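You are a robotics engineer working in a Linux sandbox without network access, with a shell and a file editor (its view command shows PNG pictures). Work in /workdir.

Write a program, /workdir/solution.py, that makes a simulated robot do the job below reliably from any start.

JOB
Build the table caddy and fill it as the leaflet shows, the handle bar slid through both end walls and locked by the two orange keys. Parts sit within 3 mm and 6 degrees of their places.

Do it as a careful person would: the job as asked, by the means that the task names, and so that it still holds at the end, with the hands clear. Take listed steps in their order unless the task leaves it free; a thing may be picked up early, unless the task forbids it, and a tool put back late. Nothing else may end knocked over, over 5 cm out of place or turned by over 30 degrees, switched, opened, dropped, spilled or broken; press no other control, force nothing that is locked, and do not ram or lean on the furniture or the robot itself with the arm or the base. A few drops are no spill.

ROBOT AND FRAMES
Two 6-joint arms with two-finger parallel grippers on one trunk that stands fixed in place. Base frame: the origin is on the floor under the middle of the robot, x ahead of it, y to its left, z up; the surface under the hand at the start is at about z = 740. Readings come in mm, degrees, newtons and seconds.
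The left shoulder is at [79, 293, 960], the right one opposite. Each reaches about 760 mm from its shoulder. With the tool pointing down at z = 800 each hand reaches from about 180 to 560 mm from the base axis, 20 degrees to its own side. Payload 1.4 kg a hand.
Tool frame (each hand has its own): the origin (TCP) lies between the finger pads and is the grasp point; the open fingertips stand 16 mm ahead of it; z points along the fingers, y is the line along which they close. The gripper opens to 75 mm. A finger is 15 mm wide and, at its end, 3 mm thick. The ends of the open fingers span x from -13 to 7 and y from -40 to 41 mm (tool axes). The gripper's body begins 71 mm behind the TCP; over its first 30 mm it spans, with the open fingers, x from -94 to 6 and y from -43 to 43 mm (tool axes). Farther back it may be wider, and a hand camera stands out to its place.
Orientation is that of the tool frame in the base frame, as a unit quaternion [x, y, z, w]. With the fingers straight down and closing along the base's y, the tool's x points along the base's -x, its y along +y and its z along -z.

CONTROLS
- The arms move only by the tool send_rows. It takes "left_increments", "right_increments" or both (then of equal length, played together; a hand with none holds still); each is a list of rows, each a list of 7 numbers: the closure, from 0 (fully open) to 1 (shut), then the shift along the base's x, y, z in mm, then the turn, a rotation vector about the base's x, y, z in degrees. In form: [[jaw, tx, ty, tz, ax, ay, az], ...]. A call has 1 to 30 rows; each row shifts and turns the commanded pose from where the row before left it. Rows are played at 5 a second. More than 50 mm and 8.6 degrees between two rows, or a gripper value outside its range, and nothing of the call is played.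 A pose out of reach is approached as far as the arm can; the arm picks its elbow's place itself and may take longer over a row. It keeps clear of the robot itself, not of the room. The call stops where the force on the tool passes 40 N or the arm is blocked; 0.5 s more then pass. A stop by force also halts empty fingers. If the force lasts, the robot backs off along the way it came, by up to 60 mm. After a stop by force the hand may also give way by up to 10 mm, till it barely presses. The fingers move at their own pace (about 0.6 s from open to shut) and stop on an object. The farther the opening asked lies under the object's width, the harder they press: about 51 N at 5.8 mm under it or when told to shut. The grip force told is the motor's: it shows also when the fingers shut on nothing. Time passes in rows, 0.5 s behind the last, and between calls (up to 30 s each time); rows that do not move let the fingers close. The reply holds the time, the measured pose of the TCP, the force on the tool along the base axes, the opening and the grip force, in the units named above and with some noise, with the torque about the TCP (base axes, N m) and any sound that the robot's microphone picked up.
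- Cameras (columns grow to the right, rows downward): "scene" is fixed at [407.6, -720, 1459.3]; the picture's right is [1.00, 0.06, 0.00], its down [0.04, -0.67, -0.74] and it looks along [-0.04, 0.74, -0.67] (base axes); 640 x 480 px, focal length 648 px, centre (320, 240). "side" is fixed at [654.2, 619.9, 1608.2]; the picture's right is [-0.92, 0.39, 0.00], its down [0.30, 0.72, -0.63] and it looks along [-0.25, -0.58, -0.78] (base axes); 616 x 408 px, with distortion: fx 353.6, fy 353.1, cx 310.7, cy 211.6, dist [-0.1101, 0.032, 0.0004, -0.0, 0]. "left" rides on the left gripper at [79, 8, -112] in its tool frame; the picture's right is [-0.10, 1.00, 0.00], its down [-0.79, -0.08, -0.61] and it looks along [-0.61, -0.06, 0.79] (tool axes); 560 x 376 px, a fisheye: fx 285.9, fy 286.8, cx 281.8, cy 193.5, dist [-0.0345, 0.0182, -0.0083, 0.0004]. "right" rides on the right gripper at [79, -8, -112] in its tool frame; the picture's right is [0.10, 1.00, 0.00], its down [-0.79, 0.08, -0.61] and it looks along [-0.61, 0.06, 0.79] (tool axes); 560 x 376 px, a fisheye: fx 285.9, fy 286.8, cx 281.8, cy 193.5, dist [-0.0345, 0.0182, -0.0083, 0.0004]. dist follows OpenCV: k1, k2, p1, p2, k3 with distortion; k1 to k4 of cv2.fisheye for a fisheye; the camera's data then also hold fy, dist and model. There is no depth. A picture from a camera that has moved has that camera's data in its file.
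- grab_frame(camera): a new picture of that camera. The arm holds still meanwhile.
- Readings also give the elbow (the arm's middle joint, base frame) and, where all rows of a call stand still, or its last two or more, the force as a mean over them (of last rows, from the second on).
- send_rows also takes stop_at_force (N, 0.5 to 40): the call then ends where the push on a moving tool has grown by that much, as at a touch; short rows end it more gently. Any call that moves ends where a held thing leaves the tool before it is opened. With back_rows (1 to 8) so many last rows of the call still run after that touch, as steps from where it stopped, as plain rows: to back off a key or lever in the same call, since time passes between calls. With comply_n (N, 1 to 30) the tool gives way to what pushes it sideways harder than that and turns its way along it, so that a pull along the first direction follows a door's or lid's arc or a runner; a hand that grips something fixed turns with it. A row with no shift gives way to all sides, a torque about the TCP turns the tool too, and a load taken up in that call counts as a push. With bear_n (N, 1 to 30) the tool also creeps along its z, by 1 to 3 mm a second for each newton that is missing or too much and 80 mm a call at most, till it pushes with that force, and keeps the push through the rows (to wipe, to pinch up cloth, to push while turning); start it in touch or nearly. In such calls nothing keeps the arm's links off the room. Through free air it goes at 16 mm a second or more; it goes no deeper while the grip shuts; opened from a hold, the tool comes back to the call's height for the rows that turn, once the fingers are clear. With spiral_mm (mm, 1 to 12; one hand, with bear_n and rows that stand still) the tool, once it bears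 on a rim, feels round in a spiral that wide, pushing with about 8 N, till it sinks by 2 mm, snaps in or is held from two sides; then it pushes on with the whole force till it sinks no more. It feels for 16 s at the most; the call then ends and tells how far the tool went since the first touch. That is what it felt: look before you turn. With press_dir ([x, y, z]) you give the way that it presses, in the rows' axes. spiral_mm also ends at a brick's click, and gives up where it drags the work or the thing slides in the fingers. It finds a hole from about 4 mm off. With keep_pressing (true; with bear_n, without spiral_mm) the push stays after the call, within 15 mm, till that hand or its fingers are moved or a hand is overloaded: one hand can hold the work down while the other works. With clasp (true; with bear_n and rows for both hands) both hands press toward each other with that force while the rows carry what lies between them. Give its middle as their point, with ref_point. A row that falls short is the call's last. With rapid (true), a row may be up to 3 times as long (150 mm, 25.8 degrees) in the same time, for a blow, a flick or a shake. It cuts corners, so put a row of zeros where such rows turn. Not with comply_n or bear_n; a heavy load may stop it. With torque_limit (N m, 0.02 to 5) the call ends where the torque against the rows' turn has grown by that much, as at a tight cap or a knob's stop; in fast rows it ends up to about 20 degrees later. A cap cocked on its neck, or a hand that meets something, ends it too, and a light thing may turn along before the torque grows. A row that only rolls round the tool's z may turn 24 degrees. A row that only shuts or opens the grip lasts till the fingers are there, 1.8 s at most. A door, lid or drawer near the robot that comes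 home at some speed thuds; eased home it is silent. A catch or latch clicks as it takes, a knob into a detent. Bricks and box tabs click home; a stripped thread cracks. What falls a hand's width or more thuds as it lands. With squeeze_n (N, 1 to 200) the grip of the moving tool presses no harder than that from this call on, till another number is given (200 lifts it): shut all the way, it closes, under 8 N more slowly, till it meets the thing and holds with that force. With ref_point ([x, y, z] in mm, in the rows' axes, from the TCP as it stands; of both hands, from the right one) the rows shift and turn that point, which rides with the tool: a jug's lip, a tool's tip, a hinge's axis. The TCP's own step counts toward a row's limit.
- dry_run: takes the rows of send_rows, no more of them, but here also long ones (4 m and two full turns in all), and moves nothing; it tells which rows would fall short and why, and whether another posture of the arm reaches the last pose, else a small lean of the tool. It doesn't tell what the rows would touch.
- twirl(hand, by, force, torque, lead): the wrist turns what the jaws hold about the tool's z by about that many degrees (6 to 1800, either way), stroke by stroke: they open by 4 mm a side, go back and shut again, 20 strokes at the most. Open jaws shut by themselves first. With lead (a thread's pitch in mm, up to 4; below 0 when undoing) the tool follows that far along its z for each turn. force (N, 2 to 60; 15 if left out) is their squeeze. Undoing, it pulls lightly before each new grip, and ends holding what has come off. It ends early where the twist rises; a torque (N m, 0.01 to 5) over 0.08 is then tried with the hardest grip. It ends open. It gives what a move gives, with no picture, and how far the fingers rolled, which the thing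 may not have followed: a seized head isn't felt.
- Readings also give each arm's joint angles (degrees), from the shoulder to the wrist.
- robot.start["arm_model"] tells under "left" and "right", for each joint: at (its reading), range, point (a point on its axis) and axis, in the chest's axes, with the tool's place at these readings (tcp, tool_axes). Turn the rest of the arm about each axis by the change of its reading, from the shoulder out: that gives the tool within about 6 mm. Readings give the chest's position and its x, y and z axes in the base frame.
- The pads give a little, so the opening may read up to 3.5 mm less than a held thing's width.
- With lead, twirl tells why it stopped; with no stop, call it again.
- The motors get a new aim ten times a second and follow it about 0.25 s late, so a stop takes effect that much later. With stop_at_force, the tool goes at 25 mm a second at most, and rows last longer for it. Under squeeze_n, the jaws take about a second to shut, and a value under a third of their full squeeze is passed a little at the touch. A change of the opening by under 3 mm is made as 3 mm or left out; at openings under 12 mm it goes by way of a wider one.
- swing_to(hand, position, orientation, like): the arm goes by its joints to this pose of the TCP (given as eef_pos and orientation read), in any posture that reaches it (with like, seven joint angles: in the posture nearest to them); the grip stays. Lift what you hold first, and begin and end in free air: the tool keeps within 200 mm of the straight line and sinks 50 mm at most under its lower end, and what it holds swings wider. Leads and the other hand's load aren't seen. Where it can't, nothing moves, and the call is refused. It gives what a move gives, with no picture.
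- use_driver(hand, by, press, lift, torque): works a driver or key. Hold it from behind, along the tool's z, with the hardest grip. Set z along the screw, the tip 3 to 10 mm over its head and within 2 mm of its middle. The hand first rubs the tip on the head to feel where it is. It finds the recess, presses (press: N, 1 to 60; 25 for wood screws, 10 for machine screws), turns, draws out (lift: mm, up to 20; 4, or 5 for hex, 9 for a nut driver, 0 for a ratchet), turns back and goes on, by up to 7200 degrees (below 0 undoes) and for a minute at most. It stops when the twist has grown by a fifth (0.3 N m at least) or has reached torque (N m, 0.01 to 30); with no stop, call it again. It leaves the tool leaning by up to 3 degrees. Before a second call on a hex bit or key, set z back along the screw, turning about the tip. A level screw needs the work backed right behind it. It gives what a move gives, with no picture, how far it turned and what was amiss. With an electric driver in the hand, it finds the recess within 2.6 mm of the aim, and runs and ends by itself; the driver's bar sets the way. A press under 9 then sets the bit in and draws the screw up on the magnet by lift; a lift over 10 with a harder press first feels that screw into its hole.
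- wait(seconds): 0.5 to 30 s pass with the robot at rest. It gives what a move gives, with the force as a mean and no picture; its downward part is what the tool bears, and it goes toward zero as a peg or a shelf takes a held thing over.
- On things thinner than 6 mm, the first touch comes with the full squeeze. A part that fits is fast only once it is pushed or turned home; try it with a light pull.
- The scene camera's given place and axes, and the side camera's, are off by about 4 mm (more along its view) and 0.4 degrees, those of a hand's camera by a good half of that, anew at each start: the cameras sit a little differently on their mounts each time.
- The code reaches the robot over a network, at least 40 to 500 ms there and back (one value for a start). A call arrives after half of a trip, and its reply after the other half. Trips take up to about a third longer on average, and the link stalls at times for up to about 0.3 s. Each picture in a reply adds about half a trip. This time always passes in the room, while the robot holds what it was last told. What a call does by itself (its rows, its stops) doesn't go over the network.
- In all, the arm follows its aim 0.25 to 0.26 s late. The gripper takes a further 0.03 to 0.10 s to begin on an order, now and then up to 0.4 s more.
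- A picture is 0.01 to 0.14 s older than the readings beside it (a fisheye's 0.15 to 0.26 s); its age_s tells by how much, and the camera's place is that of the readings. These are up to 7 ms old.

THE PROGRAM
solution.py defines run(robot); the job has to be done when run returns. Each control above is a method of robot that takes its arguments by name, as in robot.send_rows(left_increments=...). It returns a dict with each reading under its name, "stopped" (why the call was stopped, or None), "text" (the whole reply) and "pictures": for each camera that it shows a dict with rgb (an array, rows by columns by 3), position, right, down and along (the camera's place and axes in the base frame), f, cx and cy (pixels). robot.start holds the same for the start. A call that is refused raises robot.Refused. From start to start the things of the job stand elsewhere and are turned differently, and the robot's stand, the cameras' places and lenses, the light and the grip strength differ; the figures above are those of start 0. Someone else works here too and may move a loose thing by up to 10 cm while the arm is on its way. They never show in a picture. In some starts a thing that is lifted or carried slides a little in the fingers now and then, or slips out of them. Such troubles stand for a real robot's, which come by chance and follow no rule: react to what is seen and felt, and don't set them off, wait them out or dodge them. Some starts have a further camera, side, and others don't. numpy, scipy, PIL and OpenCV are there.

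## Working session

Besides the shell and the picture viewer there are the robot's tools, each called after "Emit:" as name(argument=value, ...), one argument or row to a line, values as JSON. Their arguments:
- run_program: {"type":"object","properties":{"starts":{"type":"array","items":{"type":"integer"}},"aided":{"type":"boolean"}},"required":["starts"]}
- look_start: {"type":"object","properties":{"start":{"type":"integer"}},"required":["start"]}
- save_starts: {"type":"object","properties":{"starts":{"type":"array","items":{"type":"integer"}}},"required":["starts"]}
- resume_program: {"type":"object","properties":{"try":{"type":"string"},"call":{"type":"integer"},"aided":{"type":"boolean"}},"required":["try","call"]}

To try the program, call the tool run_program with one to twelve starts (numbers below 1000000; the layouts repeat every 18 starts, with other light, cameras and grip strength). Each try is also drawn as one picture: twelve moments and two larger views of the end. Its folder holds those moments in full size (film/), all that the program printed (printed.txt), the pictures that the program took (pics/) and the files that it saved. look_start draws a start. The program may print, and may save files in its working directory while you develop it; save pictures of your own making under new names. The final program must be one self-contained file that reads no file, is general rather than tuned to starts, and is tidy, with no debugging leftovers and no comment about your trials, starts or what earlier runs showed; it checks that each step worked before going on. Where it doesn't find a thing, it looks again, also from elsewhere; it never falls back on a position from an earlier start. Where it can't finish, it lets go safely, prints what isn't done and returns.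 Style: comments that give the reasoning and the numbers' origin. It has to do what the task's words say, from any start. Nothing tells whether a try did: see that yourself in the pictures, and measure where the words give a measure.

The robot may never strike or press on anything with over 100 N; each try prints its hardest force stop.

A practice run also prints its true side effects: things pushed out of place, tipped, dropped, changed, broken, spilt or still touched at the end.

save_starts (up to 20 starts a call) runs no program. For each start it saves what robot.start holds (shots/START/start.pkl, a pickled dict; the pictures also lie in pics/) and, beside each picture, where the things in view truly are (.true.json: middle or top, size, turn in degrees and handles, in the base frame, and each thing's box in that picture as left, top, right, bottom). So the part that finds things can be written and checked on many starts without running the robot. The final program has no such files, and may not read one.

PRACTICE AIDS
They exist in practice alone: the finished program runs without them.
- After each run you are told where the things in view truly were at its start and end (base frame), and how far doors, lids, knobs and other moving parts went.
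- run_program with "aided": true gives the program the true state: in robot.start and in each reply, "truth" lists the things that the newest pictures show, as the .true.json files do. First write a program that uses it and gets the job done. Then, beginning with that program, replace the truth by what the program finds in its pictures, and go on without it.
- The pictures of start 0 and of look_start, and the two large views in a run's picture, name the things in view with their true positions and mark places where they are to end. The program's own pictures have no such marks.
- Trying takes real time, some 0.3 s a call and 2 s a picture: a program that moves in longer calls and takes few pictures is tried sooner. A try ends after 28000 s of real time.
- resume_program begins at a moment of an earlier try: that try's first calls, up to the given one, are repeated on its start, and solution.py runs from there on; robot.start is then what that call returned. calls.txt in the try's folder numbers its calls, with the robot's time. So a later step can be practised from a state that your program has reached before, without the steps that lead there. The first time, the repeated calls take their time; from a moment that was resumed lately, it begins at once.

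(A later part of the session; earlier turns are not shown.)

```bash
cd /workdir; cat dev/s80_hold.py
```

```text
from s75_scout import *

# ---------------------------------------------------------------- taking and carrying

# Doubts are sigmas along and about a frame's own axes, in mm and degrees.
IN_HAND = np.array([1.2, 0.3, 1.2, 0.4, 1.2, 0.3])   # between the pads a part can only sit off within their plane
NUDGED = flat(0.5, 0.3)                              # how far a touch may shift the caddy
LEANING = np.array([0, 0, 0, 0.4, 0, 0])             # how far the bar may rock an end wall in its notches
SLIPPING = np.array([1.2, 0, 0, 0, 0, 0])            # how far a touch may push the bar along its slots


def squared(part, grip):
    """The pads press a part flat between them: the nearest grip for which that holds."""
    closing = unit(grip[:3, 1] * ((1, 1, 0) if part.round else (0, 1, 0)))
    r, pad = turn(np.cross(grip[:3, 1], closing)) @ grip[:3, :3], put(grip, PAD)
    return pose(pad - (pad @ closing) * closing - r @ PAD, r)


def slant(part, grip):
    """By how many degrees the fingers lean out of a sheet's plane."""
    return np.degrees(np.arcsin(abs(grip[1, 2]))) if part.slants else 0


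def gripping(part, grip):
    """The tool's pose for a grip. The fingers go round a sheet that leans in its rack, but they don't lean with it."""
    tool = part.pose() @ grip
    return pose(tool[:3, 3], (part.parent.pose() @ part.anchor @ grip)[:3, :3]) if part.racked() else tool


class Seat:
    """Where a part belongs: a pose in the axes of its host, or of the room."""

    def __init__(self, host, local):
        self.host, self.local = host, local

    def pose(self):
        return self.local if self.host is None else self.host.pose() @ self.local

    def offset(self, part):
        """How far a part is from the seat, along and about the seat's axes."""
        return np.concatenate(gap(np.eye(4), inv(self.pose()) @ part.pose()))

    def tool(self, part, shift):
        """The tool's pose that holds the part this far from the seat."""
        return self.pose() @ pose(shift) @ inv(part.local())


class Handler(Scout):
    def holder(self, part):
        return next((hand for hand in self.hands if hand.load is part), None)

    def disturb(self, doubt=NUDGED):
        """The caddy has been touched: it may have slid along, and the bar's friction may keep its end walls leaning."""
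        self.base.loosen(doubt)
        if self.bar.parent is self.base:
            self.bar.loosen(SLIPPING)
        for end in self.ends:
            if self.threaded(end):
                end.loosen(LEANING)

    def threaded(self, end):
        """Whether the bar is in this end wall's slot, or just before it."""
        if end.parent is not self.base or not self.bar.known():
            return False
        return np.all(np.abs(put(inv(self.bar.pose()) @ end.pose(), (0, 0, BAR_Z))) < (100, 8, 8))

    def seat_costs(self, hand, part, seat, grips):
        return seat_costs(hand, part, seat, grips, self.obstacles([part], seat[0, 3] + 100))

    def choose(self, part, place, seat):
        """The cost, the hand and the tool's pose on the part that best suit both taking it from `place` and seating it."""
        options = []
        for hand in [hand for hand in self.hands if hand.load in (None, part)]:
            costs, tools = pick_costs(hand, part, place, self.obstacles([part], place[0, 3]))
            fit = np.flatnonzero(np.isfinite(costs))
            if len(fit):
                costs[fit] += self.seat_costs(hand, part, seat, part.grips[fit]).min(1)
            options.append((costs.min(), hand, tools[costs.argmin()]))
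        return min(options, key=lambda option: option[0])

    def can_seat(self, part, seat):
        """Whether a part can go to its seat without a change of grip, from where it is or as it is held."""
        hand = self.holder(part)
        if hand is None:
            return np.isfinite(self.choose(part, part.pose(), seat.pose())[0])
        return not hand.pinching and np.isfinite(self.seat_costs(hand, part, seat.pose(), inv(part.local())[None]).min())

    def look_at(self, hand, part):
        """Look at a part that is to be taken. Gives its support. A sheet in its rack is seen edge on; the rack vouches for it."""
        if not part.racked():
            return self.look(hand).support.get(part, 1)
        rack = part.parent
        part.loosen(4 * LEANING)   # its slot lets it lean by 4 degrees
        self.refit([self.look(hand)], rack, [flat(2.5, 0.4), flat(5, 0.8)])   # the arm's model is least sure at the end of its reach
        return 1

    def reach_for(self, hand, part, grip, opening, wary):
        """Bring the open fingers to a part, just clear of it. False if it turns out to be elsewhere.

        wary: a loose part has to show in the picture, else it is searched for."""
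        place = part.pose()
        self.note(part.name, hand.side, grip[:3, 3], grip[:3, 2])
        hand.open(opening)
        self.go(hand, hand.solve(gripping(part, grip) @ pose((0, 0, -part.standoff))))
        if self.look_at(hand, part) < SEEN and part.parent is None and wary:
            self.recover(part)
            return False
        return np.linalg.norm(gap(place, part.pose())[0]) < 12

    def refit(self, views, thing, doubts, about=None):
        """Fit a thing again with more and more doubt; a fit is kept only if these fresh pictures bear it out clearly better.

        Gives its support in each of them that should show enough of it."""
        views = [view for view in views if thing in view.support and view.shown[thing] > 20]
        supports = [view.support[thing] for view in views]
        for doubt in doubts:
            if sum(supports) + 0.2 < 0.95 * len(views):
                before = self.belief.x.copy(), self.belief.cov.copy()
                thing.loosen(doubt, about)
                again = [self.refine(view, self.family(thing)).get(thing, 0) for view in views]
                if sum(again) > max(sum(supports) + 0.2, 0.45 * len(views)):
                    self.note("   REFIT", thing.name, np.round(supports, 2), np.round(again, 2))
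                    supports = again
                else:
                    self.belief.x, self.belief.cov = before
        return supports or [1]

    def grasp(self, part, seat):
        """Close a hand on a part where it stands. Gives the hand."""
        if part.racked():
            part.stand_in(*part.home)
        for attempt in range(4):
            cost, hand, grip = self.choose(part, part.pose(), seat.pose())
            if not np.isfinite(cost):
                raise Trouble(f"no way to hold the {part.name}")
            if self.reach_for(hand, part, grip, part.opening + slant(part, grip) / 2, attempt == 0):
                part.taken_from = part.pose()
                self.close_on(hand, part, grip)
                return hand
        raise Trouble(f"the {part.name} doesn't stay in one place")

    def ease_out(self, hand, part, grip):
        """Fingers that shut at a slant lever a tall sheet against the side of its slot, where it jams, and pull the hand along.

        So they shut lightly, and the hand swings about its wrist against that pull until the sheet is out and flat between the pads."""
        upright = part.parent.pose() @ part.anchor
        tool, outward = upright @ grip, np.sign(grip[1, 2]) * upright[:3, 1]
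        for _ in range(4):
            hand.shut(6)
            against = 0
            for height in range(0, 33, 3):
                against = max(against - 1.5 * gap(tool, hand.pose())[0] @ outward, 0)
                if against > 14:   # twice what a light grip takes, so the fingers have bitten harder than told
                    break
                swung = turn(np.cross(tool[:3, 2], outward) * against / 200) @ tool[:3, :3]
                hand.trace([pose(tool[:3, 3] + against * outward + height * Z, swung)], pressed=True)
                self.note("   lifted", height, round(against, 1), hand.opening, gap(tool, hand.pose())[0])
                if hand.opening < part.width + 0.8:
                    return
            hand.relax()
            hand.open(part.opening)
            hand.arrive(tool)
        raise Trouble(f"the {part.name} jams in its rack")

    def close_on(self, hand, part, grip):
        """Put the open fingers round a part and shut them."""
        hand.arrive(gripping(part, grip) @ pose((0, 0, -part.standoff)), 2.0)
        if not hand.glide(gripping(part, grip), stop_at_force=20):
            raise Trouble(f"the fingers don't get round the {part.name}")
        place = part.pose()
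        self.look_at(hand, part)
        if np.linalg.norm(gap(place, part.pose())[0]) > 8:
            raise Trouble(f"the {part.name} was moved")
        hand.arrive(gripping(part, grip))
        planned, grip = grip, squared(part, inv(part.pose()) @ hand.pose())
        if part in self.ends and part.racked() and slant(part, planned) > 1:
            self.ease_out(hand, part, planned)
        hand.shut(part.force)
        self.note("   shut", hand.opening)
        if not hand.holds(part.width):
            if part.round and hand.holds(part.webs[0].width) and (self.holder(part) or not part.upright()):
                part.reverse()   # that was its body: a fallen shaker looks much the same end for end
            elif part.racked() or (part.round and self.holder(part) is None):
                part.lose()
            raise Trouble(f"missed the {part.name}")
        if part.round:
            grip = level(0, 0, 0, 90 - np.degrees(np.arctan2(grip[1, 1], grip[0, 1]))) @ grip
        hand.load, hand.span, hand.pinching = part, part.width, False
        part.attach(hand.tool, inv(grip), EXACT).loosen(IN_HAND, hand.pose() @ pose(PAD))

    def straddle(self, hand, part, grip):
        """Lower the fingertips on both sides of a flat part's web. A finger has little room in a slot, so this may take some tries."""
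        normal = part.shape.axes[:3, 2]
        up = -np.sign(normal @ grip[:3, 2]) * normal
        for _ in range(8):
            hand.arrive(part.pose() @ pose(7.5 * up) @ grip)
            self.look(hand)
            hand.arrive(part.pose() @ pose(7.5 * up) @ grip, 0.8)
            hand.glide(part.pose() @ pose(-3.2 * up) @ grip, 3, pressed=True)
            part.loosen(NUDGED if part is self.base else free(0.7, 0.7))
            self.note("pinch", gap(grip, inv(part.pose()) @ hand.pose()))
            if gap(grip, inv(part.pose()) @ hand.pose())[0] @ up < 0:
                return
        raise Trouble(f"can't get the fingers round the {part.name}")

    def get_clear(self, hand, least=0):
        """Draw a hand straight back, or its load up (the bar out of its slots), by at least so far and until it is in free air."""
        load, tool = hand.load, hand.pose()
        if load is None:
            hand.open(max(hand.opening + 8, 14) if hand.closure == 1 else hand.opening)
            way, balls, room = -tool[:3, 2], hand_balls(hand.opening), 3
        else:
            way = load.pose()[:3, :3] @ load.way_out(inv(load.local())) if load is self.bar and any(map(self.threaded, self.ends)) else Z
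            balls, room = self.balls_of(hand)[-len(load.skin):], 7   # more than a bottle's play in its cell
        tools = np.array([shifted(tool, far * way) for far in np.arange(least, 190, 4)])
        clear = (room_at(tools, balls, self.bodies([load]))[:-1] > room) | (hand.chain.margin(hand.solve(tools[1:])).min(1) < 1)
        if least or not clear[0]:
            goal = tools[np.argmax(clear)]
            hand.glide(goal, 4, pressed=True)
            if load is not None and gap(hand.pose(), goal)[0] @ way > 12 and hand.force > 15:
                hand.relax()
                hand.load = None
                load.lose()
                raise Trouble(f"the {load.name} is stuck")

    def fetch(self, part, seat):
        """Have a part in hand, just before its seat. Gives the hand, the seat turned the best way, and the way out of it."""
        hand = self.holder(part)
        if hand is None:
            hand = self.grasp(part, seat)
            self.get_clear(hand, max(part.lift + part.taken_from[2, 3] - part.pose()[2, 3], 0))
        grip = inv(part.local())
        costs = self.seat_costs(hand, part, seat.pose(), grip[None])[0]
        if not np.isfinite(costs.min()):
            raise Trouble(f"can't reach the {part.name}'s place")
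        seat, out = Seat(seat.host, seat.local @ part.turns[costs.argmin()]), part.way_out(grip)
        self.go(hand, hand.solve(seat.tool(part, (part.entry + 12) * out)))
        return hand, seat, out

    def observe(self, hand, seat, out, far, spot=(0, 0, 0)):
        """Bring the other camera up to watch the load go in from this far, and look; spot: where it has to fit, in the seat's axes."""
        part, place = hand.load, seat.pose()
        tools = [seat.tool(part, share * far * out) for share in (1, 0.5, 0)]
        tools = np.array(tools + [tools[-1] @ pose((0, 0, -part.standoff))])
        self.watch(hand, tools, put(place, spot), place[:3, :3] @ out, self.family(self.bar if seat.host is self.bar else self.base))
        self.inspect(hand)

    def inspect(self, hand):
        """Look at the load from both hands. It may have slid in the fingers since the last time, which shows from the side."""
        part, pads = hand.load, hand.pose() @ pose(PAD)
        part.loosen(IN_HAND * (0.5, 0.2, 0.5, 0.2, 0.5, 0.2), pads)
        before = part.local()   # dev
        views = [self.look(self.partner(hand)), self.look(hand)]
        supports = self.refit(views, part, [IN_HAND * (size, 1, size, 1, size, 1) for size in (3, 8)], pads)
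        slid = np.concatenate(gap(inv(before) @ pose(PAD), inv(part.local()) @ pose(PAD)))   # dev
        if np.abs(slid).max() > 1.5:   # dev
            self.note("   SLID", slid)
        if np.mean(supports) < SEEN:
            raise Trouble(f"can't see how the {part.name} sits in the fingers")

    def release(self, hand, host, local, doubt):
        """Let go of the load, which is taken to stand at this pose, and draw the fingers back."""
        part = hand.load
        if not part.round:   # a bottle isn't pressed down, and would be shifted by it
            hand.relax()
        hand.load = None
        hand.open(hand.span + 8)
        part.attach(host, local, doubt)
        hand.glide(hand.pose() @ pose((0, 0, -part.standoff)), 6)
        self.disturb()
```

```bash
cd /workdir; cat dev/s85_build.py
```

```text
from s82_site import *

# ---------------------------------------------------------------- the job's steps

SEATED = np.array([0.3, 0.3, 0.5, 0.7, 0.2, 0.2])    # a sheet's play in the caddy
SLIDING = np.array([1.5, 0.3, 0.3, 0.5, 0.1, 0.1])   # the bar's in its slots
IN_HOLE = np.array([0.3, 0.3, 0.5, 2, 2, 2])         # a key's in the bar


class Slots:
    """The line through the slots of the two end walls, as a host for the bar."""

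    def __init__(self, base, ends):
        self.base, self.ends = base, ends

    def pose(self):
        base = self.base.pose()
        slots = sorted((put(inv(base) @ end.pose(), (0, 0, BAR_Z)) for end in self.ends), key=lambda slot: slot[0])
        return base @ pose(np.mean(slots, 0) * (0, 1, 1), turn(np.cross(X, unit(slots[1] - slots[0]))))


class Builder(Planner):
    def __init__(self, robot):
        super().__init__(robot)
        self.todo = self.steps()

    def pass_gate(self, hand, seat, out, gate, depth=5):
        """Move the load toward its seat past the distance `gate`, at which it may catch on a rim. out: the way back.

        The arm's friction scatters each try by about as much as the fit forgives, so it draws back and tries again."""
        part = hand.load
        for attempt in range(12):
            aside = self.rng.normal(0, 0.15 * attempt * (attempt > 1), 3) * (1 - out ** 2)   # the estimate itself may be a little off
            hand.arrive(seat.tool(part, (gate + 4) * out + aside))
            self.inspect(hand)
            hand.arrive(seat.tool(part, (gate + 4) * out + aside))
            before = seat.offset(part)   # dev
            hand.trace([seat.tool(part, far * out + aside) for far in np.linspace(gate + 2, gate - depth, 5)], pressed=True)
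            self.disturb()
            self.note("gate", gate, before, seat.offset(part))
            # The table backs the caddy, so the readings tell for a sheet. The bar may push the caddy along, and a bottle may swing aside.
            if out[2] == 0 or part.round or seat.offset(part)[2] > gate - depth / 2:
                self.base.loosen(flat(2 * abs(out[0]), 0))
                self.inspect(hand)
                self.note("   seen", seat.offset(part))
            offset = seat.offset(part)[:3]
            if offset @ out < gate - depth / 2 and np.linalg.norm(np.cross(offset, out)) < 5:
                return
        raise Trouble(f"the {part.name} doesn't go in")

    def push_home(self, hand, seat, push=4):
        """Aim below the seat: the arm gives way by a millimetre for each 1.7 N. Gives the height that is left."""
        part = hand.load
        for deeper in (0, 3, 6):
            hand.glide(seat.tool(part, -(push + deeper) * Z), 4, pressed=True)
            self.disturb()
            if seat.offset(part)[2] > 0.6:
                self.inspect(hand)
            self.note("home", seat.offset(part))
            if seat.offset(part)[2] < 0.8:
                break
        return max(seat.offset(part)[2], 0)

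    def stands(self, part, views):
        """Whether these fresh pictures show a part that was let go, at or near where it was left."""
        return max(self.refit(views, part, [flat(3, 0), flat(7, 0)] if part.round else [free(2, 1.5), free(5, 4)])) > SEEN

    def measure(self, part, seat):
        """Look from both hands how far from its seat a part is that was let go."""
        if not self.stands(part, [self.look(hand) for hand in self.hands]):
            part.lose()
            raise Trouble(f"the {part.name} isn't where it was put")
        self.note("checked", part.name, seat.offset(part))
        return seat.offset(part)

    def check(self, part, seat):
        offset = self.measure(part, seat)
        if np.linalg.norm(offset[:3]) > 2.2 or np.linalg.norm(offset[3:]) > 4:   # within what the job allows, less the estimate's error
            raise Trouble(f"the {part.name} doesn't sit at its place")

    def fit_sheet(self, part, seat):
        """The 9 mm tabs may catch on their slots; notches on the 48 mm walls' tops, then on the walls' own notches halfway down."""
        gates = [8.5] if part in self.walls else [48, 26]
        hand, seat, out = self.bring(part, seat)
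        self.observe(hand, seat, out, gates[0] + 4)
        for gate in gates:
            self.pass_gate(hand, seat, out, gate)
        left = self.push_home(hand, seat)   # where a finger was in the way, the sheet drops the rest when it is let go
        self.release(hand, seat.host, seat.local, SEATED + (0, 0, left, 0, left / 3, 0))
        self.check(part, seat)

    def set_down(self, hand, seat):
        """A bottle has 4 mm of play in its cell, so it is centred just above the floor. If it were pressed on it, the wrist would skid."""
        part = hand.load
        for height in (1.2, 1.5, 2, 2.5, 3, 3):
            hand.glide(seat.tool(part, height * Z), 2)
            self.note("down", seat.offset(part))
            if np.linalg.norm(seat.offset(part)[:2]) < 0.9:
                break
        self.release(hand, seat.host, seat.local @ pose(seat.offset(part)[:3] * (1, 1, 0)), flat(1.5, 0))

    def fit_bottle(self, part, seat):
        """In the hand a bottle's tilt is hard to see. Once it stands, its cap tells its place well, and it is shifted by what is left."""
        if part.parent is not self.base:
            hand, seat, out = self.bring(part, seat)
            self.observe(hand, seat, out, 52)
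            self.pass_gate(hand, seat, out, 48)
            hand.arrive(seat.tool(part, 7 * Z))
            self.inspect(hand)
            self.set_down(hand, seat)
        for good_enough in (1.4, 1.7, 2.0):   # of the 3 mm allowed, about 1 goes to the estimate's error
            if np.linalg.norm(self.measure(part, seat)[:2]) < good_enough:
                return
            self.note("TRIM")
            hand = self.grasp(part, seat)
            seat = Seat(self.base, level(*seat.local[:3, 3], yaw_of(inv(self.base.pose()) @ part.pose())))
            hand.glide(shifted(hand.pose(), 4 * Z), 2)
            self.set_down(hand, seat)
        self.check(part, seat)

    def fit_bar(self):
        """The bar's tip meets the near wall 148 mm and the far wall 36 mm before home; between, it goes in short stages."""
        part = self.bar
        hand, seat, out = self.bring(part, Seat(Slots(self.base, self.ends), np.eye(4)))
        for gate, stops in ((148, (135, 105, 75, 48)), (36, (22, 1.5))):
            self.observe(hand, seat, out, gate + 4, (gate - 89) * out)
            self.pass_gate(hand, seat, out, gate, 7.5)   # deep, since a wall that is hit leans away by 2 mm
            for far in stops:
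                hand.glide(seat.tool(part, far * out), 4, pressed=True)
                self.disturb(flat(2, 1))
                self.inspect(hand)
                self.note("slid", far, seat.offset(part), self.base.pose()[:2, 3])
                if seat.offset(part)[:3] @ out > far + 4:
                    raise Trouble("the handle bar sticks")
        self.release(hand, self.base, inv(self.base.pose()) @ seat.pose() @ pose(seat.offset(part)[:3] * X), SLIDING)
        for hand in self.hands:
            self.look(hand)
        self.note("bar", seat.offset(part), self.spare(1), self.spare(-1))

    def spare(self, side):
        """The gap between the end wall and a key in the bar's hole; side: which end of the bar, in its own axes."""
        bar = self.bar.pose()
        return KEY_X - 6 - max(side * put(inv(bar) @ end.pose(), (0, 0, BAR_Z))[0] for end in self.ends)

    def fit_key(self, part, side):
        """The end wall stands 10 mm above the bar and close by the hole, so the key passes its top a little farther out."""
        hand, seat, out = self.bring(part, Seat(self.bar, level(side * KEY_X, 0, 3, 90)))
        self.observe(hand, seat, out, 21)
        outward = seat.local[:3, :3].T @ (side * X)
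        self.note("spare", self.spare(side), self.spare(-side))
        for height in (32, 22):
            hand.arrive(seat.tool(part, height * Z + max(3.5 - self.spare(side), 0) * outward))
        self.pass_gate(hand, seat, out, 17)   # the stem's length
        self.push_home(hand, seat, 2)
        if not any(key.parent is self.bar for key in self.keys):
            self.bare_hole(hand, seat, side)
        elif abs(self.off_centre()) > 0.7:   # back to the middle, which sets the walls upright
            self.shift_bar(hand, seat, -self.off_centre() - 0.7 * np.sign(self.off_centre()))
        self.release(hand, seat.host, seat.local, IN_HOLE)
        self.check(part, seat)
        if all(key.parent is self.bar for key in self.keys):
            self.centre_bar(part, seat)

    def bare_hole(self, hand, seat, side):
        """Push the bar on by the key at this side, until its other hole stands clear of the wall. The arm gives way."""
        for beyond in (0.5, 1.0, 2.0, 3.0):
            if self.spare(-side) < 0.5:
                self.shift_bar(hand, seat, -side * (max(self.spare(side), 0) + beyond))

    def fit_second_key(self, part, first):
        side = np.sign(first.local()[0, 3])
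        if self.spare(-side) < -0.3:
            seat = Seat(self.bar, first.anchor)
            hand = self.grasp(first, seat)
            self.bare_hole(hand, seat, side)
            self.release(hand, seat.host, seat.local, IN_HOLE)
        self.fit_key(part, -side)

    def off_centre(self):
        """How far the bar is from the caddy's middle, along its own x."""
        return -(inv(self.bar.pose()) @ self.base.pose())[0, 3]

    def shift_bar(self, hand, seat, by):
        """Push the bar along its slots by the key that is in hand."""
        key, bar = hand.load, self.bar
        hand.glide(shifted(seat.tool(key, 0.5 * Z), by * bar.pose()[:3, 0]), 2, pressed=True)
        moved = (inv(bar.pose()) @ key.pose())[0, 3] - seat.local[0, 3]
        bar.attach(self.base, bar.local() @ pose(moved * X), SLIDING)
        self.disturb(flat(1, 0.5))
        self.inspect(hand)
        self.note("pushed", round(by, 1), seat.offset(key), bar.local()[:3, 3], round(self.spare(1), 1), round(self.spare(-1), 1))

    def review(self, parts, height):
        """Look at the caddy from both hands, each from where the parts' places over the base show best at this height."""
        lower, top = [self.base, *self.walls, self.cross], put(self.base.pose(), height * Z)[2]
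        groups = [(placed(self.family(part)), placed(lower), self.bodies(self.family(part) + lower), np.r_[part.pose()[:2, 3], top])
                  for part in parts]
        self.disturb()
        for hand in self.hands:
            def doubt(tool):
                return max(np.sqrt(np.trace(np.linalg.inv(self.insight(hand, tool, *group))[:2, :2])) for group in groups)

            self.vantage(hand, put(self.base.pose(), 75 * Z), doubt, self.swept(self.partner(hand)))
        return [self.look(hand) for hand in self.hands]

    def review_bottles(self):
        """The bottles stand loose, and the end walls will hem them in. One that was nudged since it was placed is done again."""
        seats = [(part, local) for part, local in self.steps() if part.round and part.parent is self.base]
        for part, _ in seats:
            part.loosen(flat(0.8, 0))
        views = self.review([part for part, _ in seats], 75)
        for part, local in seats:
            if not self.stands(part, views):
                part.lose()
            self.note("review", part.name, part.known() and Seat(self.base, local).offset(part)[:2])
            if not part.known() or np.linalg.norm(Seat(self.base, local).offset(part)[:2]) > 2.2:
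                self.todo.insert(0, (part, local))
        if not all(part.known() for part in self.bottles):
            self.regroup()

    def centre_bar(self, key, seat):
        """Leaning walls let the locked bar sit up to 3.3 mm off the middle. It is pushed back by a key."""
        for beyond in (0.5, 1.0, 1.5, 2.0):
            self.bar.loosen(SLIDING)
            self.review([self.bar], BAR_Z)
            self.note("review", round(self.off_centre(), 1), self.bar.doubt(self.base))
            if abs(self.off_centre()) < 1.4:
                return
            hand = self.grasp(key, seat)
            self.shift_bar(hand, seat, -self.off_centre() - beyond * np.sign(self.off_centre()))
            self.release(hand, seat.host, seat.local, IN_HOLE)
        raise Trouble("the handle bar doesn't stay in the middle")

    def fit(self, part, local):
        if part is self.bar:
            self.fit_bar()
        elif part in self.keys:
            other = self.keys[part is self.keys[0]]
            if other.parent is self.bar:
                self.fit_second_key(part, other)
            else:
                self.fit_key(part, max((1, -1), key=self.spare))
        elif part.round:
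            self.fit_bottle(part, Seat(self.base, local))
        else:
            self.fit_sheet(part, Seat(self.base, local))

    def regroup(self):
        """After trouble: get both hands clear, draw the empty ones back, and find what was dropped."""
        for hand in self.hands:
            self.get_clear(hand)
        for hand in self.hands:
            if hand.load is None:
                self.go(hand, REST)
        if self.bar.parent is self.base:
            self.bar.loosen(3 * SLIPPING)
        for part, _ in self.steps():
            if part.last_seen is not None and not part.known():
                for thing in (self.base, self.bar, *self.bottles):   # it may have hit something loose
                    if thing.known() and thing.parent is None:
                        thing.loosen(flat(3, 2 * (not thing.round)))
                self.recover(part)

    def persist(self, step, *arguments):
        """Do a step; after trouble, start it afresh."""
        for attempt in range(7):
            try:
                if attempt:
                    self.regroup()
                return step(*arguments)
            except (Trouble, self.robot.Refused, ValueError) as trouble:   # the last: a fit or a plan had nothing to go on
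                reason = str(trouble)
                self.note("TROUBLE", trouble)
        raise Trouble(reason)

    def fit_up_to(self, last):
        while self.todo and self.todo[0][0] is not last:
            self.persist(self.fit, *self.todo[0])
            self.mark(self.todo[0][0].name)
            del self.todo[0]

    def build(self):
        self.persist(self.survey)
        self.mark("survey")
        if not any(self.persist(self.place_base) for _ in range(5)):
            raise Trouble("can't bring the base to a good place")
        self.mark("base")
        self.fit_up_to(self.ends[0])
        self.persist(self.review_bottles)
        self.fit_up_to(None)

    def put_down(self, hand):
        """Leave a load on a free place on the table, or else on whatever lies right below it."""
        try:
            self.set_aside(hand.load, [self.base.pose()])
        except Trouble:
            if hand.load is not None:
                hand.glide(shifted(hand.pose(), (TABLE - hand.pose()[2, 3] + 20) * Z), 4, pressed=True, stop_at_force=15)
                hand.load = None

    def withdraw(self):
        """End with both hands empty and clear of everything."""
        for hand in self.hands:
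            self.get_clear(hand)
            if hand.load is not None:
                self.put_down(hand)
                self.get_clear(hand)
        for hand in self.hands:
            self.go(hand, REST)


def run(robot):
    builder = Builder(robot)
    try:
        builder.build()
        print("The caddy is built and filled.")
    except Exception as trouble:   # whatever it was, the hands have to let go and draw back
        builder.note(__import__("traceback").format_exc())   # dev
        print(f"Stopped: {trouble}. Not done: {', '.join(part.name for part, _ in builder.todo)}.")
    for _ in range(3):
        try:
            return builder.withdraw()
        except Exception as trouble:
            print(f"While drawing back: {trouble}.")
```

```bash
cd /workdir; cat dev/s60_plan.py; cat dev/harness.py
```

```text
from s50_hand import *
from scipy.sparse.csgraph import dijkstra

# ---------------------------------------------------------------- planning

PAD = np.array([0, 0, 10.0])   # the pads' middle in tool axes
IN_RACK = np.array([0.2, 0.2, 0.05, 0.5, 0.05, 0.1])   # the doubt about a sheet that stands untouched in its slot
# The robot's own beam and mast, with the room that it keeps from them.
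STAND = [(Lump([(x, y, z) for x in xs for y in ys for z in zs]), np.eye(4))
         for xs, ys, zs in (((-100, 165), (-420, 420), (0, 910)), ((-45, 45), (-45, 45), (0, 1700)))]
# The leaflet stands behind the work and leans back by 36 degrees.
BACKDROP = Lump([(x, y, z) for x, z in ((0, 0), (200, 275), (200, 0)) for y in (-700, 900)])

# The table goes on to the right of this kit, with other people's things on it.
NEIGHBOURS = Lump([(x, y, z) for x in (200, 900) for y in (-900, -290) for z in (0, 130)])

# Until the table has been searched, anything as tall as an end wall in its rack may stand anywhere on it.
UNSEEN = Lump([(x, y, z) for x in (200, 800) for y in (-900, 900) for z in (TABLE, TABLE + 145)])


def room_around(centres, radii, bodies, floor=TABLE, far=60.0):
    """The least gap (at most `far`) between the balls of each pose and the bodies or the table."""
    points, radius = centres.reshape(-1, 3), np.broadcast_to(radii, centres.shape[:2]).ravel()
    gaps = np.minimum(points[:, 2] - floor - radius, far)
    low, high = points - (radius + far)[:, None], points + (radius + far)[:, None]
    for shape, place in bodies:
        frame = place @ shape.axes
        corners = put(frame, shape.corners)
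        near = np.flatnonzero(low[:, 2] < corners[:, 2].max())
        near = near[np.all((low[near, :2] < corners.max(0)[:2]) & (high[near, :2] > corners.min(0)[:2]), 1)]
        gaps[near] = np.minimum(gaps[near], shape.distance(put(inv(frame), points[near])) - radius[near])
    return gaps.reshape(centres.shape[:2]).min(1)


def room_at(places, balls, bodies):
    """The least gap between the bodies and a set of balls that is put at each of these poses."""
    return room_around(put_all(np.reshape(places, (-1, 4, 4)), balls[:, :3]), balls[:, 3], bodies, -np.inf)


def between(centres, radii, others, their_radii):
    """The least gap between two sets of balls, pose by pose."""
    squares = np.sum(centres ** 2, -1)[..., None] + np.sum(others ** 2, -1)[..., None, :] - 2 * centres @ np.swapaxes(others, -1, -2)
    return (np.sqrt(np.maximum(squares, 0)) - radii[:, None] - their_radii).min((-2, -1))


def arm_room(hand, q, balls, bodies, partner=None):
    """The least gap between an arm and the bodies, itself and its partner's balls."""
    if np.ndim(q) > 1 and len(q) > 400:   # in portions, to spare memory
        return np.concatenate([arm_room(hand, q[i:i + 400], balls, bodies, partner) for i in range(0, len(q), 400)])
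    centres, radii = hand.balls(q, balls)
    gaps = np.minimum(room_around(centres[:, :-1], radii[:-1], bodies + STAND), room_self(centres, radii))
    if partner is not None:   # the robot keeps its arms apart by itself, which would spoil a planned move
        gaps = np.minimum(gaps, between(centres, radii, *partner) - 15)
    return gaps


def room_self(centres, radii):
    big = np.flatnonzero(radii[:-11] > 7)
    return 50 + 5 * between(centres[:, big], radii[big], centres[:, -8:], radii[-8:])   # its own links need no room to spare


def strain(hand, q):
    """Grows as joints near their limits, steeply over the last degrees, so that a plan keeps a reserve; infinite at them.

    An elbow that is bent by less than some 25 degrees costs extra: its friction then scatters a move by 5 mm."""
    margin = np.maximum(hand.chain.margin(q), 0)
    cost = np.sum(np.exp(-margin / [8, 8, 14, 6, 12, 8]) + np.maximum(4.5 - margin, 0), -1) + (22 / np.maximum(q[..., 2], 6)) ** 3
    return np.where(margin.min(-1) > 1, cost, np.inf)


def shortest(lengths, passable):
    """The nodes after node 0 on the shortest way to node 1. Legs are tested in batches, the most promising first."""
    lengths, tested = lengths.copy(), np.eye(len(lengths), dtype=bool)
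    for turn_count in range(40):
        far, before = dijkstra(np.where(np.isfinite(lengths), lengths, 0), indices=[0, 1], return_predecessors=True)
        if not np.isfinite(far[0, 1]):
            break
        way = [1]
        while way[0]:
            way.insert(0, before[0, way[0]])
        if tested[way[:-1], way[1:]].all():
            return way[1:]
        through = np.where(tested, np.inf, far[0][:, None] + lengths + far[1])
        legs = np.argsort(through, None)[:min(1 + 10 * turn_count, 40)]
        i, j = np.unravel_index(legs[np.isfinite(through.flat[legs])], through.shape)
        tested[i, j] = tested[j, i] = True
        lengths[i, j] = lengths[j, i] = np.where(passable(i, j), lengths[i, j], np.inf)
    return None


def plan_way(hand, start, goal, balls, bodies, partner, rng, upright=None):
    """Corners of a free way in joint space. upright: a direction (tool axes) that has to keep pointing up."""
    def room(q):
        gaps = arm_room(hand, q, balls, bodies, partner)
        return gaps if upright is None else np.where(hand.arm.place(q)[0][:, 2, :3] @ upright > 0.85, gaps, -99)

    ends = np.array([start, goal])
    end_tools, end_room = hand.arm.place(ends)[0], room(ends)

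    def free_of_all(q, wanted):
        # near the two ends the way can be no freer than they are
        away = np.linalg.norm(hand.arm.place(q)[0][:, None, :3, 3] - end_tools[:, :3, 3], axis=2)
        return room(q) > np.minimum(wanted, (end_room - 1 + 0.2 * away).min(1))

    # First the straight way, then ever more random detours with ever less room (mm); 8 still covers the arm's scatter.
    for wanted, count in ((22, 0), (22, 120), (12, 250), (8, 400)):
        shares, reach = np.clip(rng.uniform(-0.6, 1.6, count), 0, 1), rng.uniform(0.15, 1, (count, 1))
        lifted = hand.arm.place(start + shares[:, None] * (goal - start))[0]
        inward = unit((hand.chain.root - lifted[:, :3, 3]) * (1, 1, 0))
        up, back = rng.uniform(40, 190, (count, 1)), rng.uniform(-20, 130, (count, 1))
        lifted[:, :3, 3] += reach * (up * Z + back * inward + rng.normal(0, 30, (count, 3)))
        swung = start + shares[:, None] * (goal - start) + reach * rng.normal([0, -18, 8, 0, 0, 0], [14, 12, 12, 12, 10, 10], (count, 6))
        nodes = np.vstack([hand.arm.solve(lifted), swung])
        nodes = nodes[hand.chain.margin(nodes).min(1) > 3]
        nodes = np.vstack([ends, nodes[free_of_all(nodes, wanted + 4)]]) if len(nodes) else ends
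        places = hand.arm.place(nodes)[0][:, :3, 3]
        lengths = np.linalg.norm(places[:, None] - places, axis=2) + 3 * np.linalg.norm(nodes[:, None] - nodes, axis=2)
        crowded = np.r_[0, 0, 60 - np.minimum(room(nodes[2:]), 60)] if len(nodes) > 2 else np.zeros(2)

        def passable(first, second):
            # tested more closely toward its ends, where a way may be tight
            legs = [nodes[i] + (nodes[j] - nodes[i]) * np.sin(np.linspace(0, np.pi / 2, int(lengths[i, j] / 17) + 5))[:, None] ** 2
                    for i, j in zip(first, second)]
            return np.logical_and.reduceat(free_of_all(np.vstack(legs), wanted), np.cumsum([0] + [len(leg) for leg in legs[:-1]]))

        way = shortest(lengths + 40 + crowded + crowded[:, None], passable)
        if way:
            return list(nodes[way])
    return None


class Web:
    """A place across which a part that lies flat can be pinched."""

    def __init__(self, width, opening, spots):
        """spots: poses of the fingertips' lowest point, z away from what the part lies on and y across the web."""
        self.width, self.opening, leans = width, opening, np.arange(-40, 41, 10)
        tools = [level(0, 0, 5.25 * abs(np.sin(np.radians(lean))), roll) @ pose(r=DOWN @ rot(Y, lean)) @ pose((0, 0, -15.5))
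                 for roll in (0, 180) for lean in leans]
        self.grips = np.array([spot @ tool for spot in spots for tool in tools])
        self.costs = np.tile((leans / 20) ** 2, 2 * len(spots))


class Part(Frame):
    """A thing to be moved, with the ways to hold it."""

    def __init__(self, belief, name, shape, width, spots, standoff, lift, entry, leans=range(-72, 73, 8), force=200):
        """width: where it is held; spots: (x, y, z, cost) for the pads; standoff: how far back the fingers are clear of it;
        lift: how far up it is clear of its rack; entry: how far from its seat it is clear of the caddy; force: the squeeze."""
        super().__init__(belief, name, shape)
        self.width, self.standoff, self.lift, self.entry, self.force = width, standoff, lift, entry, force
        self.round, self.skin = isinstance(shape, Bottle), skin(shape)
        self.opening = width + (24 if self.round else 16)
        self.turns = np.array([level(0, 0, 0, yaw) for yaw in range(0, 360, 15 if self.round else 180)])
        self.grips = np.array([pose(spot[:3], rot(Y, lean) @ DOWN) @ pose(-PAD) for spot in spots for lean in leans])
        self.grip_costs = np.array([spot[3] + (lean / 55) ** 2 for spot in spots for lean in leans])
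        clear = room_at(self.grips, BODY_BALLS, [(shape, np.eye(4))]) > 2
        self.grips, self.grip_costs = self.grips[clear], self.grip_costs[clear]
        # A sheet out of reach is taken with the hand leaning out of its plane: (degrees, cost). Its slot has play for about 7 degrees.
        self.slants = [] if width > 6 else [(4, 2), (7, 3.5), (10, 9)]
        self.webs = []
        self.home = self.taken_from = self.last_seen = None
        self.not_at = []   # places where it seemed to lie, but the fingers found nothing

    def stand_in(self, rack, local):
        self.home = rack, local
        self.attach(rack, local, IN_RACK)

    def racked(self):
        return self.home is not None and self.parent is self.home[0]

    def with_web(self, width, opening, spots, yaw=90):
        """A sheet that lies flat is pinched across a narrow web at one of these spots, the fingertips 3.5 mm below its face."""
        spots = [self.shape.axes @ pose(r=rot(Y, face)) @ level(side * x, y, -0.5, yaw)
                 for face in (0, 180) for x, y in spots for side in ((1, -1) if x else (1,))]
        self.webs.append(Web(width, opening, spots))
        return self

    def lying(self, place):
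        """The pose nearest to this one in which the part lies flat on the table."""
        middle = put(self.shape.axes, self.shape.box.mean(0))
        normal = np.cross(place[:3, 2], unit(np.cross(Z, place[:3, 2]))) if self.round else (place @ self.shape.axes)[:3, 2]
        r = Rotation.align_vectors([np.copysign(1, normal[2]) * Z], [normal])[0].as_matrix() @ place[:3, :3]
        return pose(np.r_[put(place, middle)[:2], TABLE + (21 if self.round else 3)] - r @ middle, r)

    def upright(self):
        return self.pose()[2, 2] > 0.95

    def reverse(self):
        middle = self.shape.box.mean(0)
        self.attach(self.parent, self.local() @ pose(middle, rot(X, 180)) @ pose(-middle), np.array([1.5, 1.5, 6, 2, 2, 0]))

    def lose(self):
        self.last_seen, self.parent, self.anchor = self.pose(), None, None

    def way_out(self, grips):
        """The direction in which the part leaves its seat, in its own axes: the bar toward the end that is held, all else upward."""
        return np.sign(grips[..., :1, 3]) * X if self.name == "handle bar" else np.zeros(grips.shape[:-2] + (3,)) + Z

    def balls(self, grip, width):
        """The hand with this part in it."""
        return np.vstack([hand_balls(width), np.c_[put(inv(grip), self.skin[:, :3]), self.skin[:, 3]]])


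def tilted(degrees):
    return pose(PAD, rot(X, degrees)) @ pose(-PAD)


def stations(tools, rise, release):
    """For tool poses at the part: those poses, the ones with the fingers drawn back, and the lifted ones."""
    lifted = tools.copy()
    lifted[..., :3, 3] += rise
    return np.stack([tools, tools @ pose((0, 0, -release)), lifted], -3)


def station_costs(hand, part, tools, rise, bodies, opening, partner=None):
    """What it costs to hold the part with the tool at each of these poses, to come or go, and to lift it."""
    shape, q = tools.shape[:-2], hand.arm.solve(stations(tools, rise, part.standoff).reshape(-1, 3, 4, 4))
    costs = strain(hand, q).max(1)
    fit = np.flatnonzero(np.isfinite(costs))
    if len(fit) and bodies is not None:
        middle = np.concatenate([q[fit], (q[fit, :1] + q[fit, 1:]) / 2], 1)
        gaps = arm_room(hand, middle.reshape(-1, 6), hand_balls(opening), bodies, partner).reshape(len(fit), -1).min(1)
        costs[fit] += np.where(gaps > -1, 2 * np.exp(-np.maximum(gaps, 0) / 5) + 3 * np.maximum(2.5 - gaps, 0), np.inf)
    return costs.reshape(shape)


def pick_costs(hand, part, place, bodies):
    """For each of the part's grips: the least cost of taking it from `place`, and the tool's pose on the part for that."""
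    costs, tools = np.full(len(part.grips), np.inf), part.grips.copy()
    for tilt, extra in [(0, 0)] + [(sign * tilt, extra) for tilt, extra in part.slants for sign in (1, -1)]:
        todo = np.flatnonzero(costs > extra)
        if len(todo) == 0 or np.min(costs) < extra - 2:
            break
        options = part.turns @ (part.grips[todo] @ tilted(tilt))[:, None]
        tried = station_costs(hand, part, place @ options, part.lift * Z, bodies, part.opening + abs(tilt) / 2) + extra
        better = tried.min(1) < costs[todo]
        costs[todo[better]], tools[todo[better]] = tried.min(1)[better], options[np.arange(len(todo)), tried.argmin(1)][better]
    return costs + part.grip_costs, tools


def seat_costs(hand, part, seat, grips, bodies):
    """The cost of putting the part in (at one or many poses) with each grip, for each way round that it fits."""
    seats = seat[..., None, None, :, :] @ part.turns
    rise = (part.entry + 12) * (seats[..., :3, :3] @ part.way_out(grips)[:, None, :, None])[..., 0]
    return station_costs(hand, part, seats @ grips[:, None], rise, bodies, part.width + 8)
"""dev only: logging, overlays, checkpoints, truth-based start"""
import sys,os,re,time,pickle,traceback
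sys.path[:0]=['/workdir/dev','/workdir/tmp']
from s85_build import *
import s85_build as B
import tools as TL
from truth import SH,truth
np.set_printoptions(precision=2,suppress=True,linewidth=200,legacy='1.25')
class G: n=0; t=0; pic=0; last=None; t0=time.time(); log=None; truth=None; shop=None
def log(*a):
    if G.log is None: G.log=open('log.txt','a')
    print('[%d %.0fs]'%(G.n,G.t),*a,file=G.log,flush=True)
class Proxy:
    def __init__(s,r): s.r=r; s.start=r.start; s.Refused=r.Refused
    def __getattr__(s,k):
        f=getattr(s.r,k)
        def g(**kw):
            rep=f(**kw); G.n+=1; G.t=rep.get('t',G.t); G.last=rep
            if rep.get('truth'): G.truth=rep['truth']
            if rep.get('stopped'): log('STOPPED',rep['stopped'])
            for key in rep:
                if 'reach' in key or 'sound' in key or 'hear' in key: log(key,rep[key])
            return rep
        return g
def start_no(): return int(re.search(r'start(\d+)',os.getcwd()).group(1))
def snap(v,text=''):
    os.makedirs('ov',exist_ok=True); TL.save('ov/%03d.png'%G.n,TL.draw(v,2,text='%d %s'%(G.n,text)))
def short(sup): return ' '.join('%s:%d'%(t.name.replace(' ','')[:6],100*u) for t,u in sup.items())
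_look=Scout.look
def look(self,hand,*a,**k):
    v=_look(self,hand,*a,**k); log('  look',hand.side[0],short(v.support),errors(self)); snap(v,hand.side); return v
Scout.look=look
def errors(w):
    """truth minus belief of the held part, against the base"""
    def cen(p): return put(p.pose()@p.shape.axes,p.shape.box.mean(0))
    def tru(p):
        c=[t for t in G.truth or [] if p.name in t['name']]
        return min(c,key=lambda t:np.linalg.norm(t['centre']-cen(p))) if c else None
    out=''
    for h in w.hands:
        p=h.load
        if p is not None and tru(p) and tru(w.base):
            out+='| ERR %s %s tilt %s/%.0f'%(p.name,np.round(np.array(tru(p)['centre'])-tru(w.base)['centre']-cen(p)+cen(w.base),1),tru(p).get('tilt'),np.degrees(np.arccos(min(1,p.pose()[2,2]))))
    return out
def checkpoint(shop,name=''):
    r=shop.robot; shop.robot=None
    for h in shop.hands: h.robot=None
    shop.__dict__.pop('view',None)
    for h in shop.hands: h.lens.__dict__.update(source=None,raw=None,image=None,match=None,warm=None,cool=None,bright=None)
    os.makedirs('ck',exist_ok=True); pickle.dump((shop,G.n),open('ck/%d.pk'%G.n,'wb')); log('CHECKPOINT',G.n,name)
    shop.robot=r
    for h in shop.hands: h.robot=r
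def restore(robot,f):
    shop,G.n=pickle.load(open(f,'rb')); shop.robot=robot
    for h in shop.hands: h.robot=robot
    for p in shop.things:
        if isinstance(p,Part) and not hasattr(p,'home'): p.home=(p.parent,p.anchor) if p.parent in(shop.left_rack,shop.right_rack,shop.key_block) else None
    for p in shop.things:
        if isinstance(p,Part) and not hasattr(p,'slants'):
            new=end_wall(Belief()) if p in shop.ends else None
            p.slants=new.slants if new else [] if p.width>6 else [(4,2),(7,3.5),(10,9)]
            if new: p.opening,p.lift=new.opening,new.lift
    for p in shop.things:
        if isinstance(p,Part) and not hasattr(p,'webs'): p.webs=[]
    for h in shop.hands:
        h.__dict__.setdefault('pinching',False)
        if not hasattr(h.lens,'white'):
            from wb import load
            h.lens.white=View(load(os.path.dirname(f)+'/../pics/000_%s.png'%h.side)).white
    return shop
def truth_init(w,s):
    dx,dy=SH[s%18]; T=truth(s)
    w.left_rack.attach(None,level(470+dx,250+dy,758,-90),flat(2,.5)); w.right_rack.attach(None,level(470+dx,-155+dy,758,-90),flat(2,.5)); w.key_block.attach(None,level(385+dx,-295+dy,764,-90),flat(2,.5))
    for p,y in zip(w.walls,(-45,0,45)): p.stand_in(w.left_rack,level(0,y,0))
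    for p,y in zip([w.cross]+w.ends,(-45,0,45)): p.stand_in(w.right_rack,level(0,y,-12))
    for p,y in zip(w.keys,(-22,22)): p.stand_in(w.key_block,level(0,y,0))
    t=T['caddy base']; w.base.attach(None,level(*t[:2],752,t[3]),flat(2,1)); t=T['handle bar']; w.bar.attach(None,level(*t),flat(2,1)); w.cradle.attach(None,level(*t),EXACT)
    for p in w.bottles: p.attach(None,level(*T[p.name][:2],740),flat(2,0))
def true(*names):
    return ' '.join('%s %s y%s t%s;'%(t['name'],np.int32(t['centre']),t['yaw'],t.get('tilt')) for t in G.truth or [] if any(n in t['name'] for n in names))
def main(body):
    def run(robot):
        try: body(Proxy(robot))
        except Exception:
            log(traceback.format_exc())
            if G.shop: checkpoint(G.shop,'failure')
        log('real %.0f s'%(time.time()-G.t0))
    return run
def note(self,*a): G.shop=self; log(*a,*['F %s'%G.last[s+'_contact_force'] for s in ('left','right') if G.last and s+'_contact_force' in G.last and self.hands[s=='right'].load])
Workshop.note=note
def audit():
    """true places in the true base's axes"""
    T={}
    b=[t for t in G.truth or [] if 'caddy base' in t['name']]
    if not b: return ''
    B=level(*b[0]['centre'],b[0]['yaw'])
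    return ' '.join('%s %s;'%(t['name'][:6],np.round(put(inv(B),t['centre']),0).astype(int).tolist()) for t in G.truth if t is not b[0] and np.abs(put(inv(B),t['centre'])[:2]).max()<75)
def mark(self,name): G.shop=self; log('TRUE',true('base',name),audit() if name=='key' else ''); checkpoint(self,name)
Workshop.mark=mark

def trail(self,way,goal,pressed,ran):
    miss=goal-self.q; cart=np.concatenate(gap(*self.chain.place(np.array([self.q,goal]))[0]))
    with open('moves.txt','a') as f: print(G.n,self.side[0],int(pressed),int(ran),int(self.load is not None),*np.round(np.r_[way,miss,cart,STICTION,self.q,self.force],3),file=f)
Hand.trail=trail

def keep(self,views):
    """pictures for offline work on fallen parts"""
    checkpoint(self,'views')
    pickle.dump(([dict(pic=v.source,readings={k:x for k,x in v.readings.items() if k not in('pictures','truth')},name=[k for k,c in self.cameras.items() if c is v.camera][0]) for v in views],G.truth),open('ck/views%d.pk'%G.n,'wb'))
    log('TRUTH',true(*[t.name for t in self.things if not t.known()]))
Workshop.keep=keep
_init=View.__init__
def init(self,picture,*a): _init(self,picture,*a); self.source=picture
View.__init__=init

# ---- deliberate drops, to practise the recovery
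class D: armed=None; rng=np.random.default_rng(0)
_send=Hand.send
def send(self,aims,**k):
    if D.armed and self.load is not None and sys._getframe(2).f_code.co_name=='travel':
        D.armed=None; n=int(D.rng.uniform(0.15,0.85)*len(aims)); log('DROP',self.load.name,'row',n,'of',len(aims))
        r=self.robot; count=[0]
        class P:
            def send_rows(s,**kw):
                rows=kw[self.side+'_increments']
                for row in rows:
                    count[0]+=1
                    if n<count[0]<=n+3: row[0]=round(1-(self.span+8)/WIDE,2)
                return r.send_rows(**kw)
        self.robot=P()
        try: return _send(self,aims[:n+2],**k)
        finally: self.robot=r
    return _send(self,aims,**k)
Hand.send=send
def versus(w,p):
    c=put(p.pose()@p.shape.axes,p.shape.box.mean(0)); T=[t for t in G.truth or [] if p.name in t['name']]
    if not T: return 'no truth'
    t=min(T,key=lambda t:np.linalg.norm(t['centre']-c))
    return 'belief %s tilt %.0f | truth %s yaw %s tilt %s'%(np.round(c,1),np.degrees(np.arccos(np.clip(p.pose()[2,2],-1,1))),t['centre'],t['yaw'],t.get('tilt'))
_rec=Scout.recover
def recover(self,thing):
    _rec(self,thing); log('FOUND',thing.name,versus(self,thing))
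Scout.recover=recover
```

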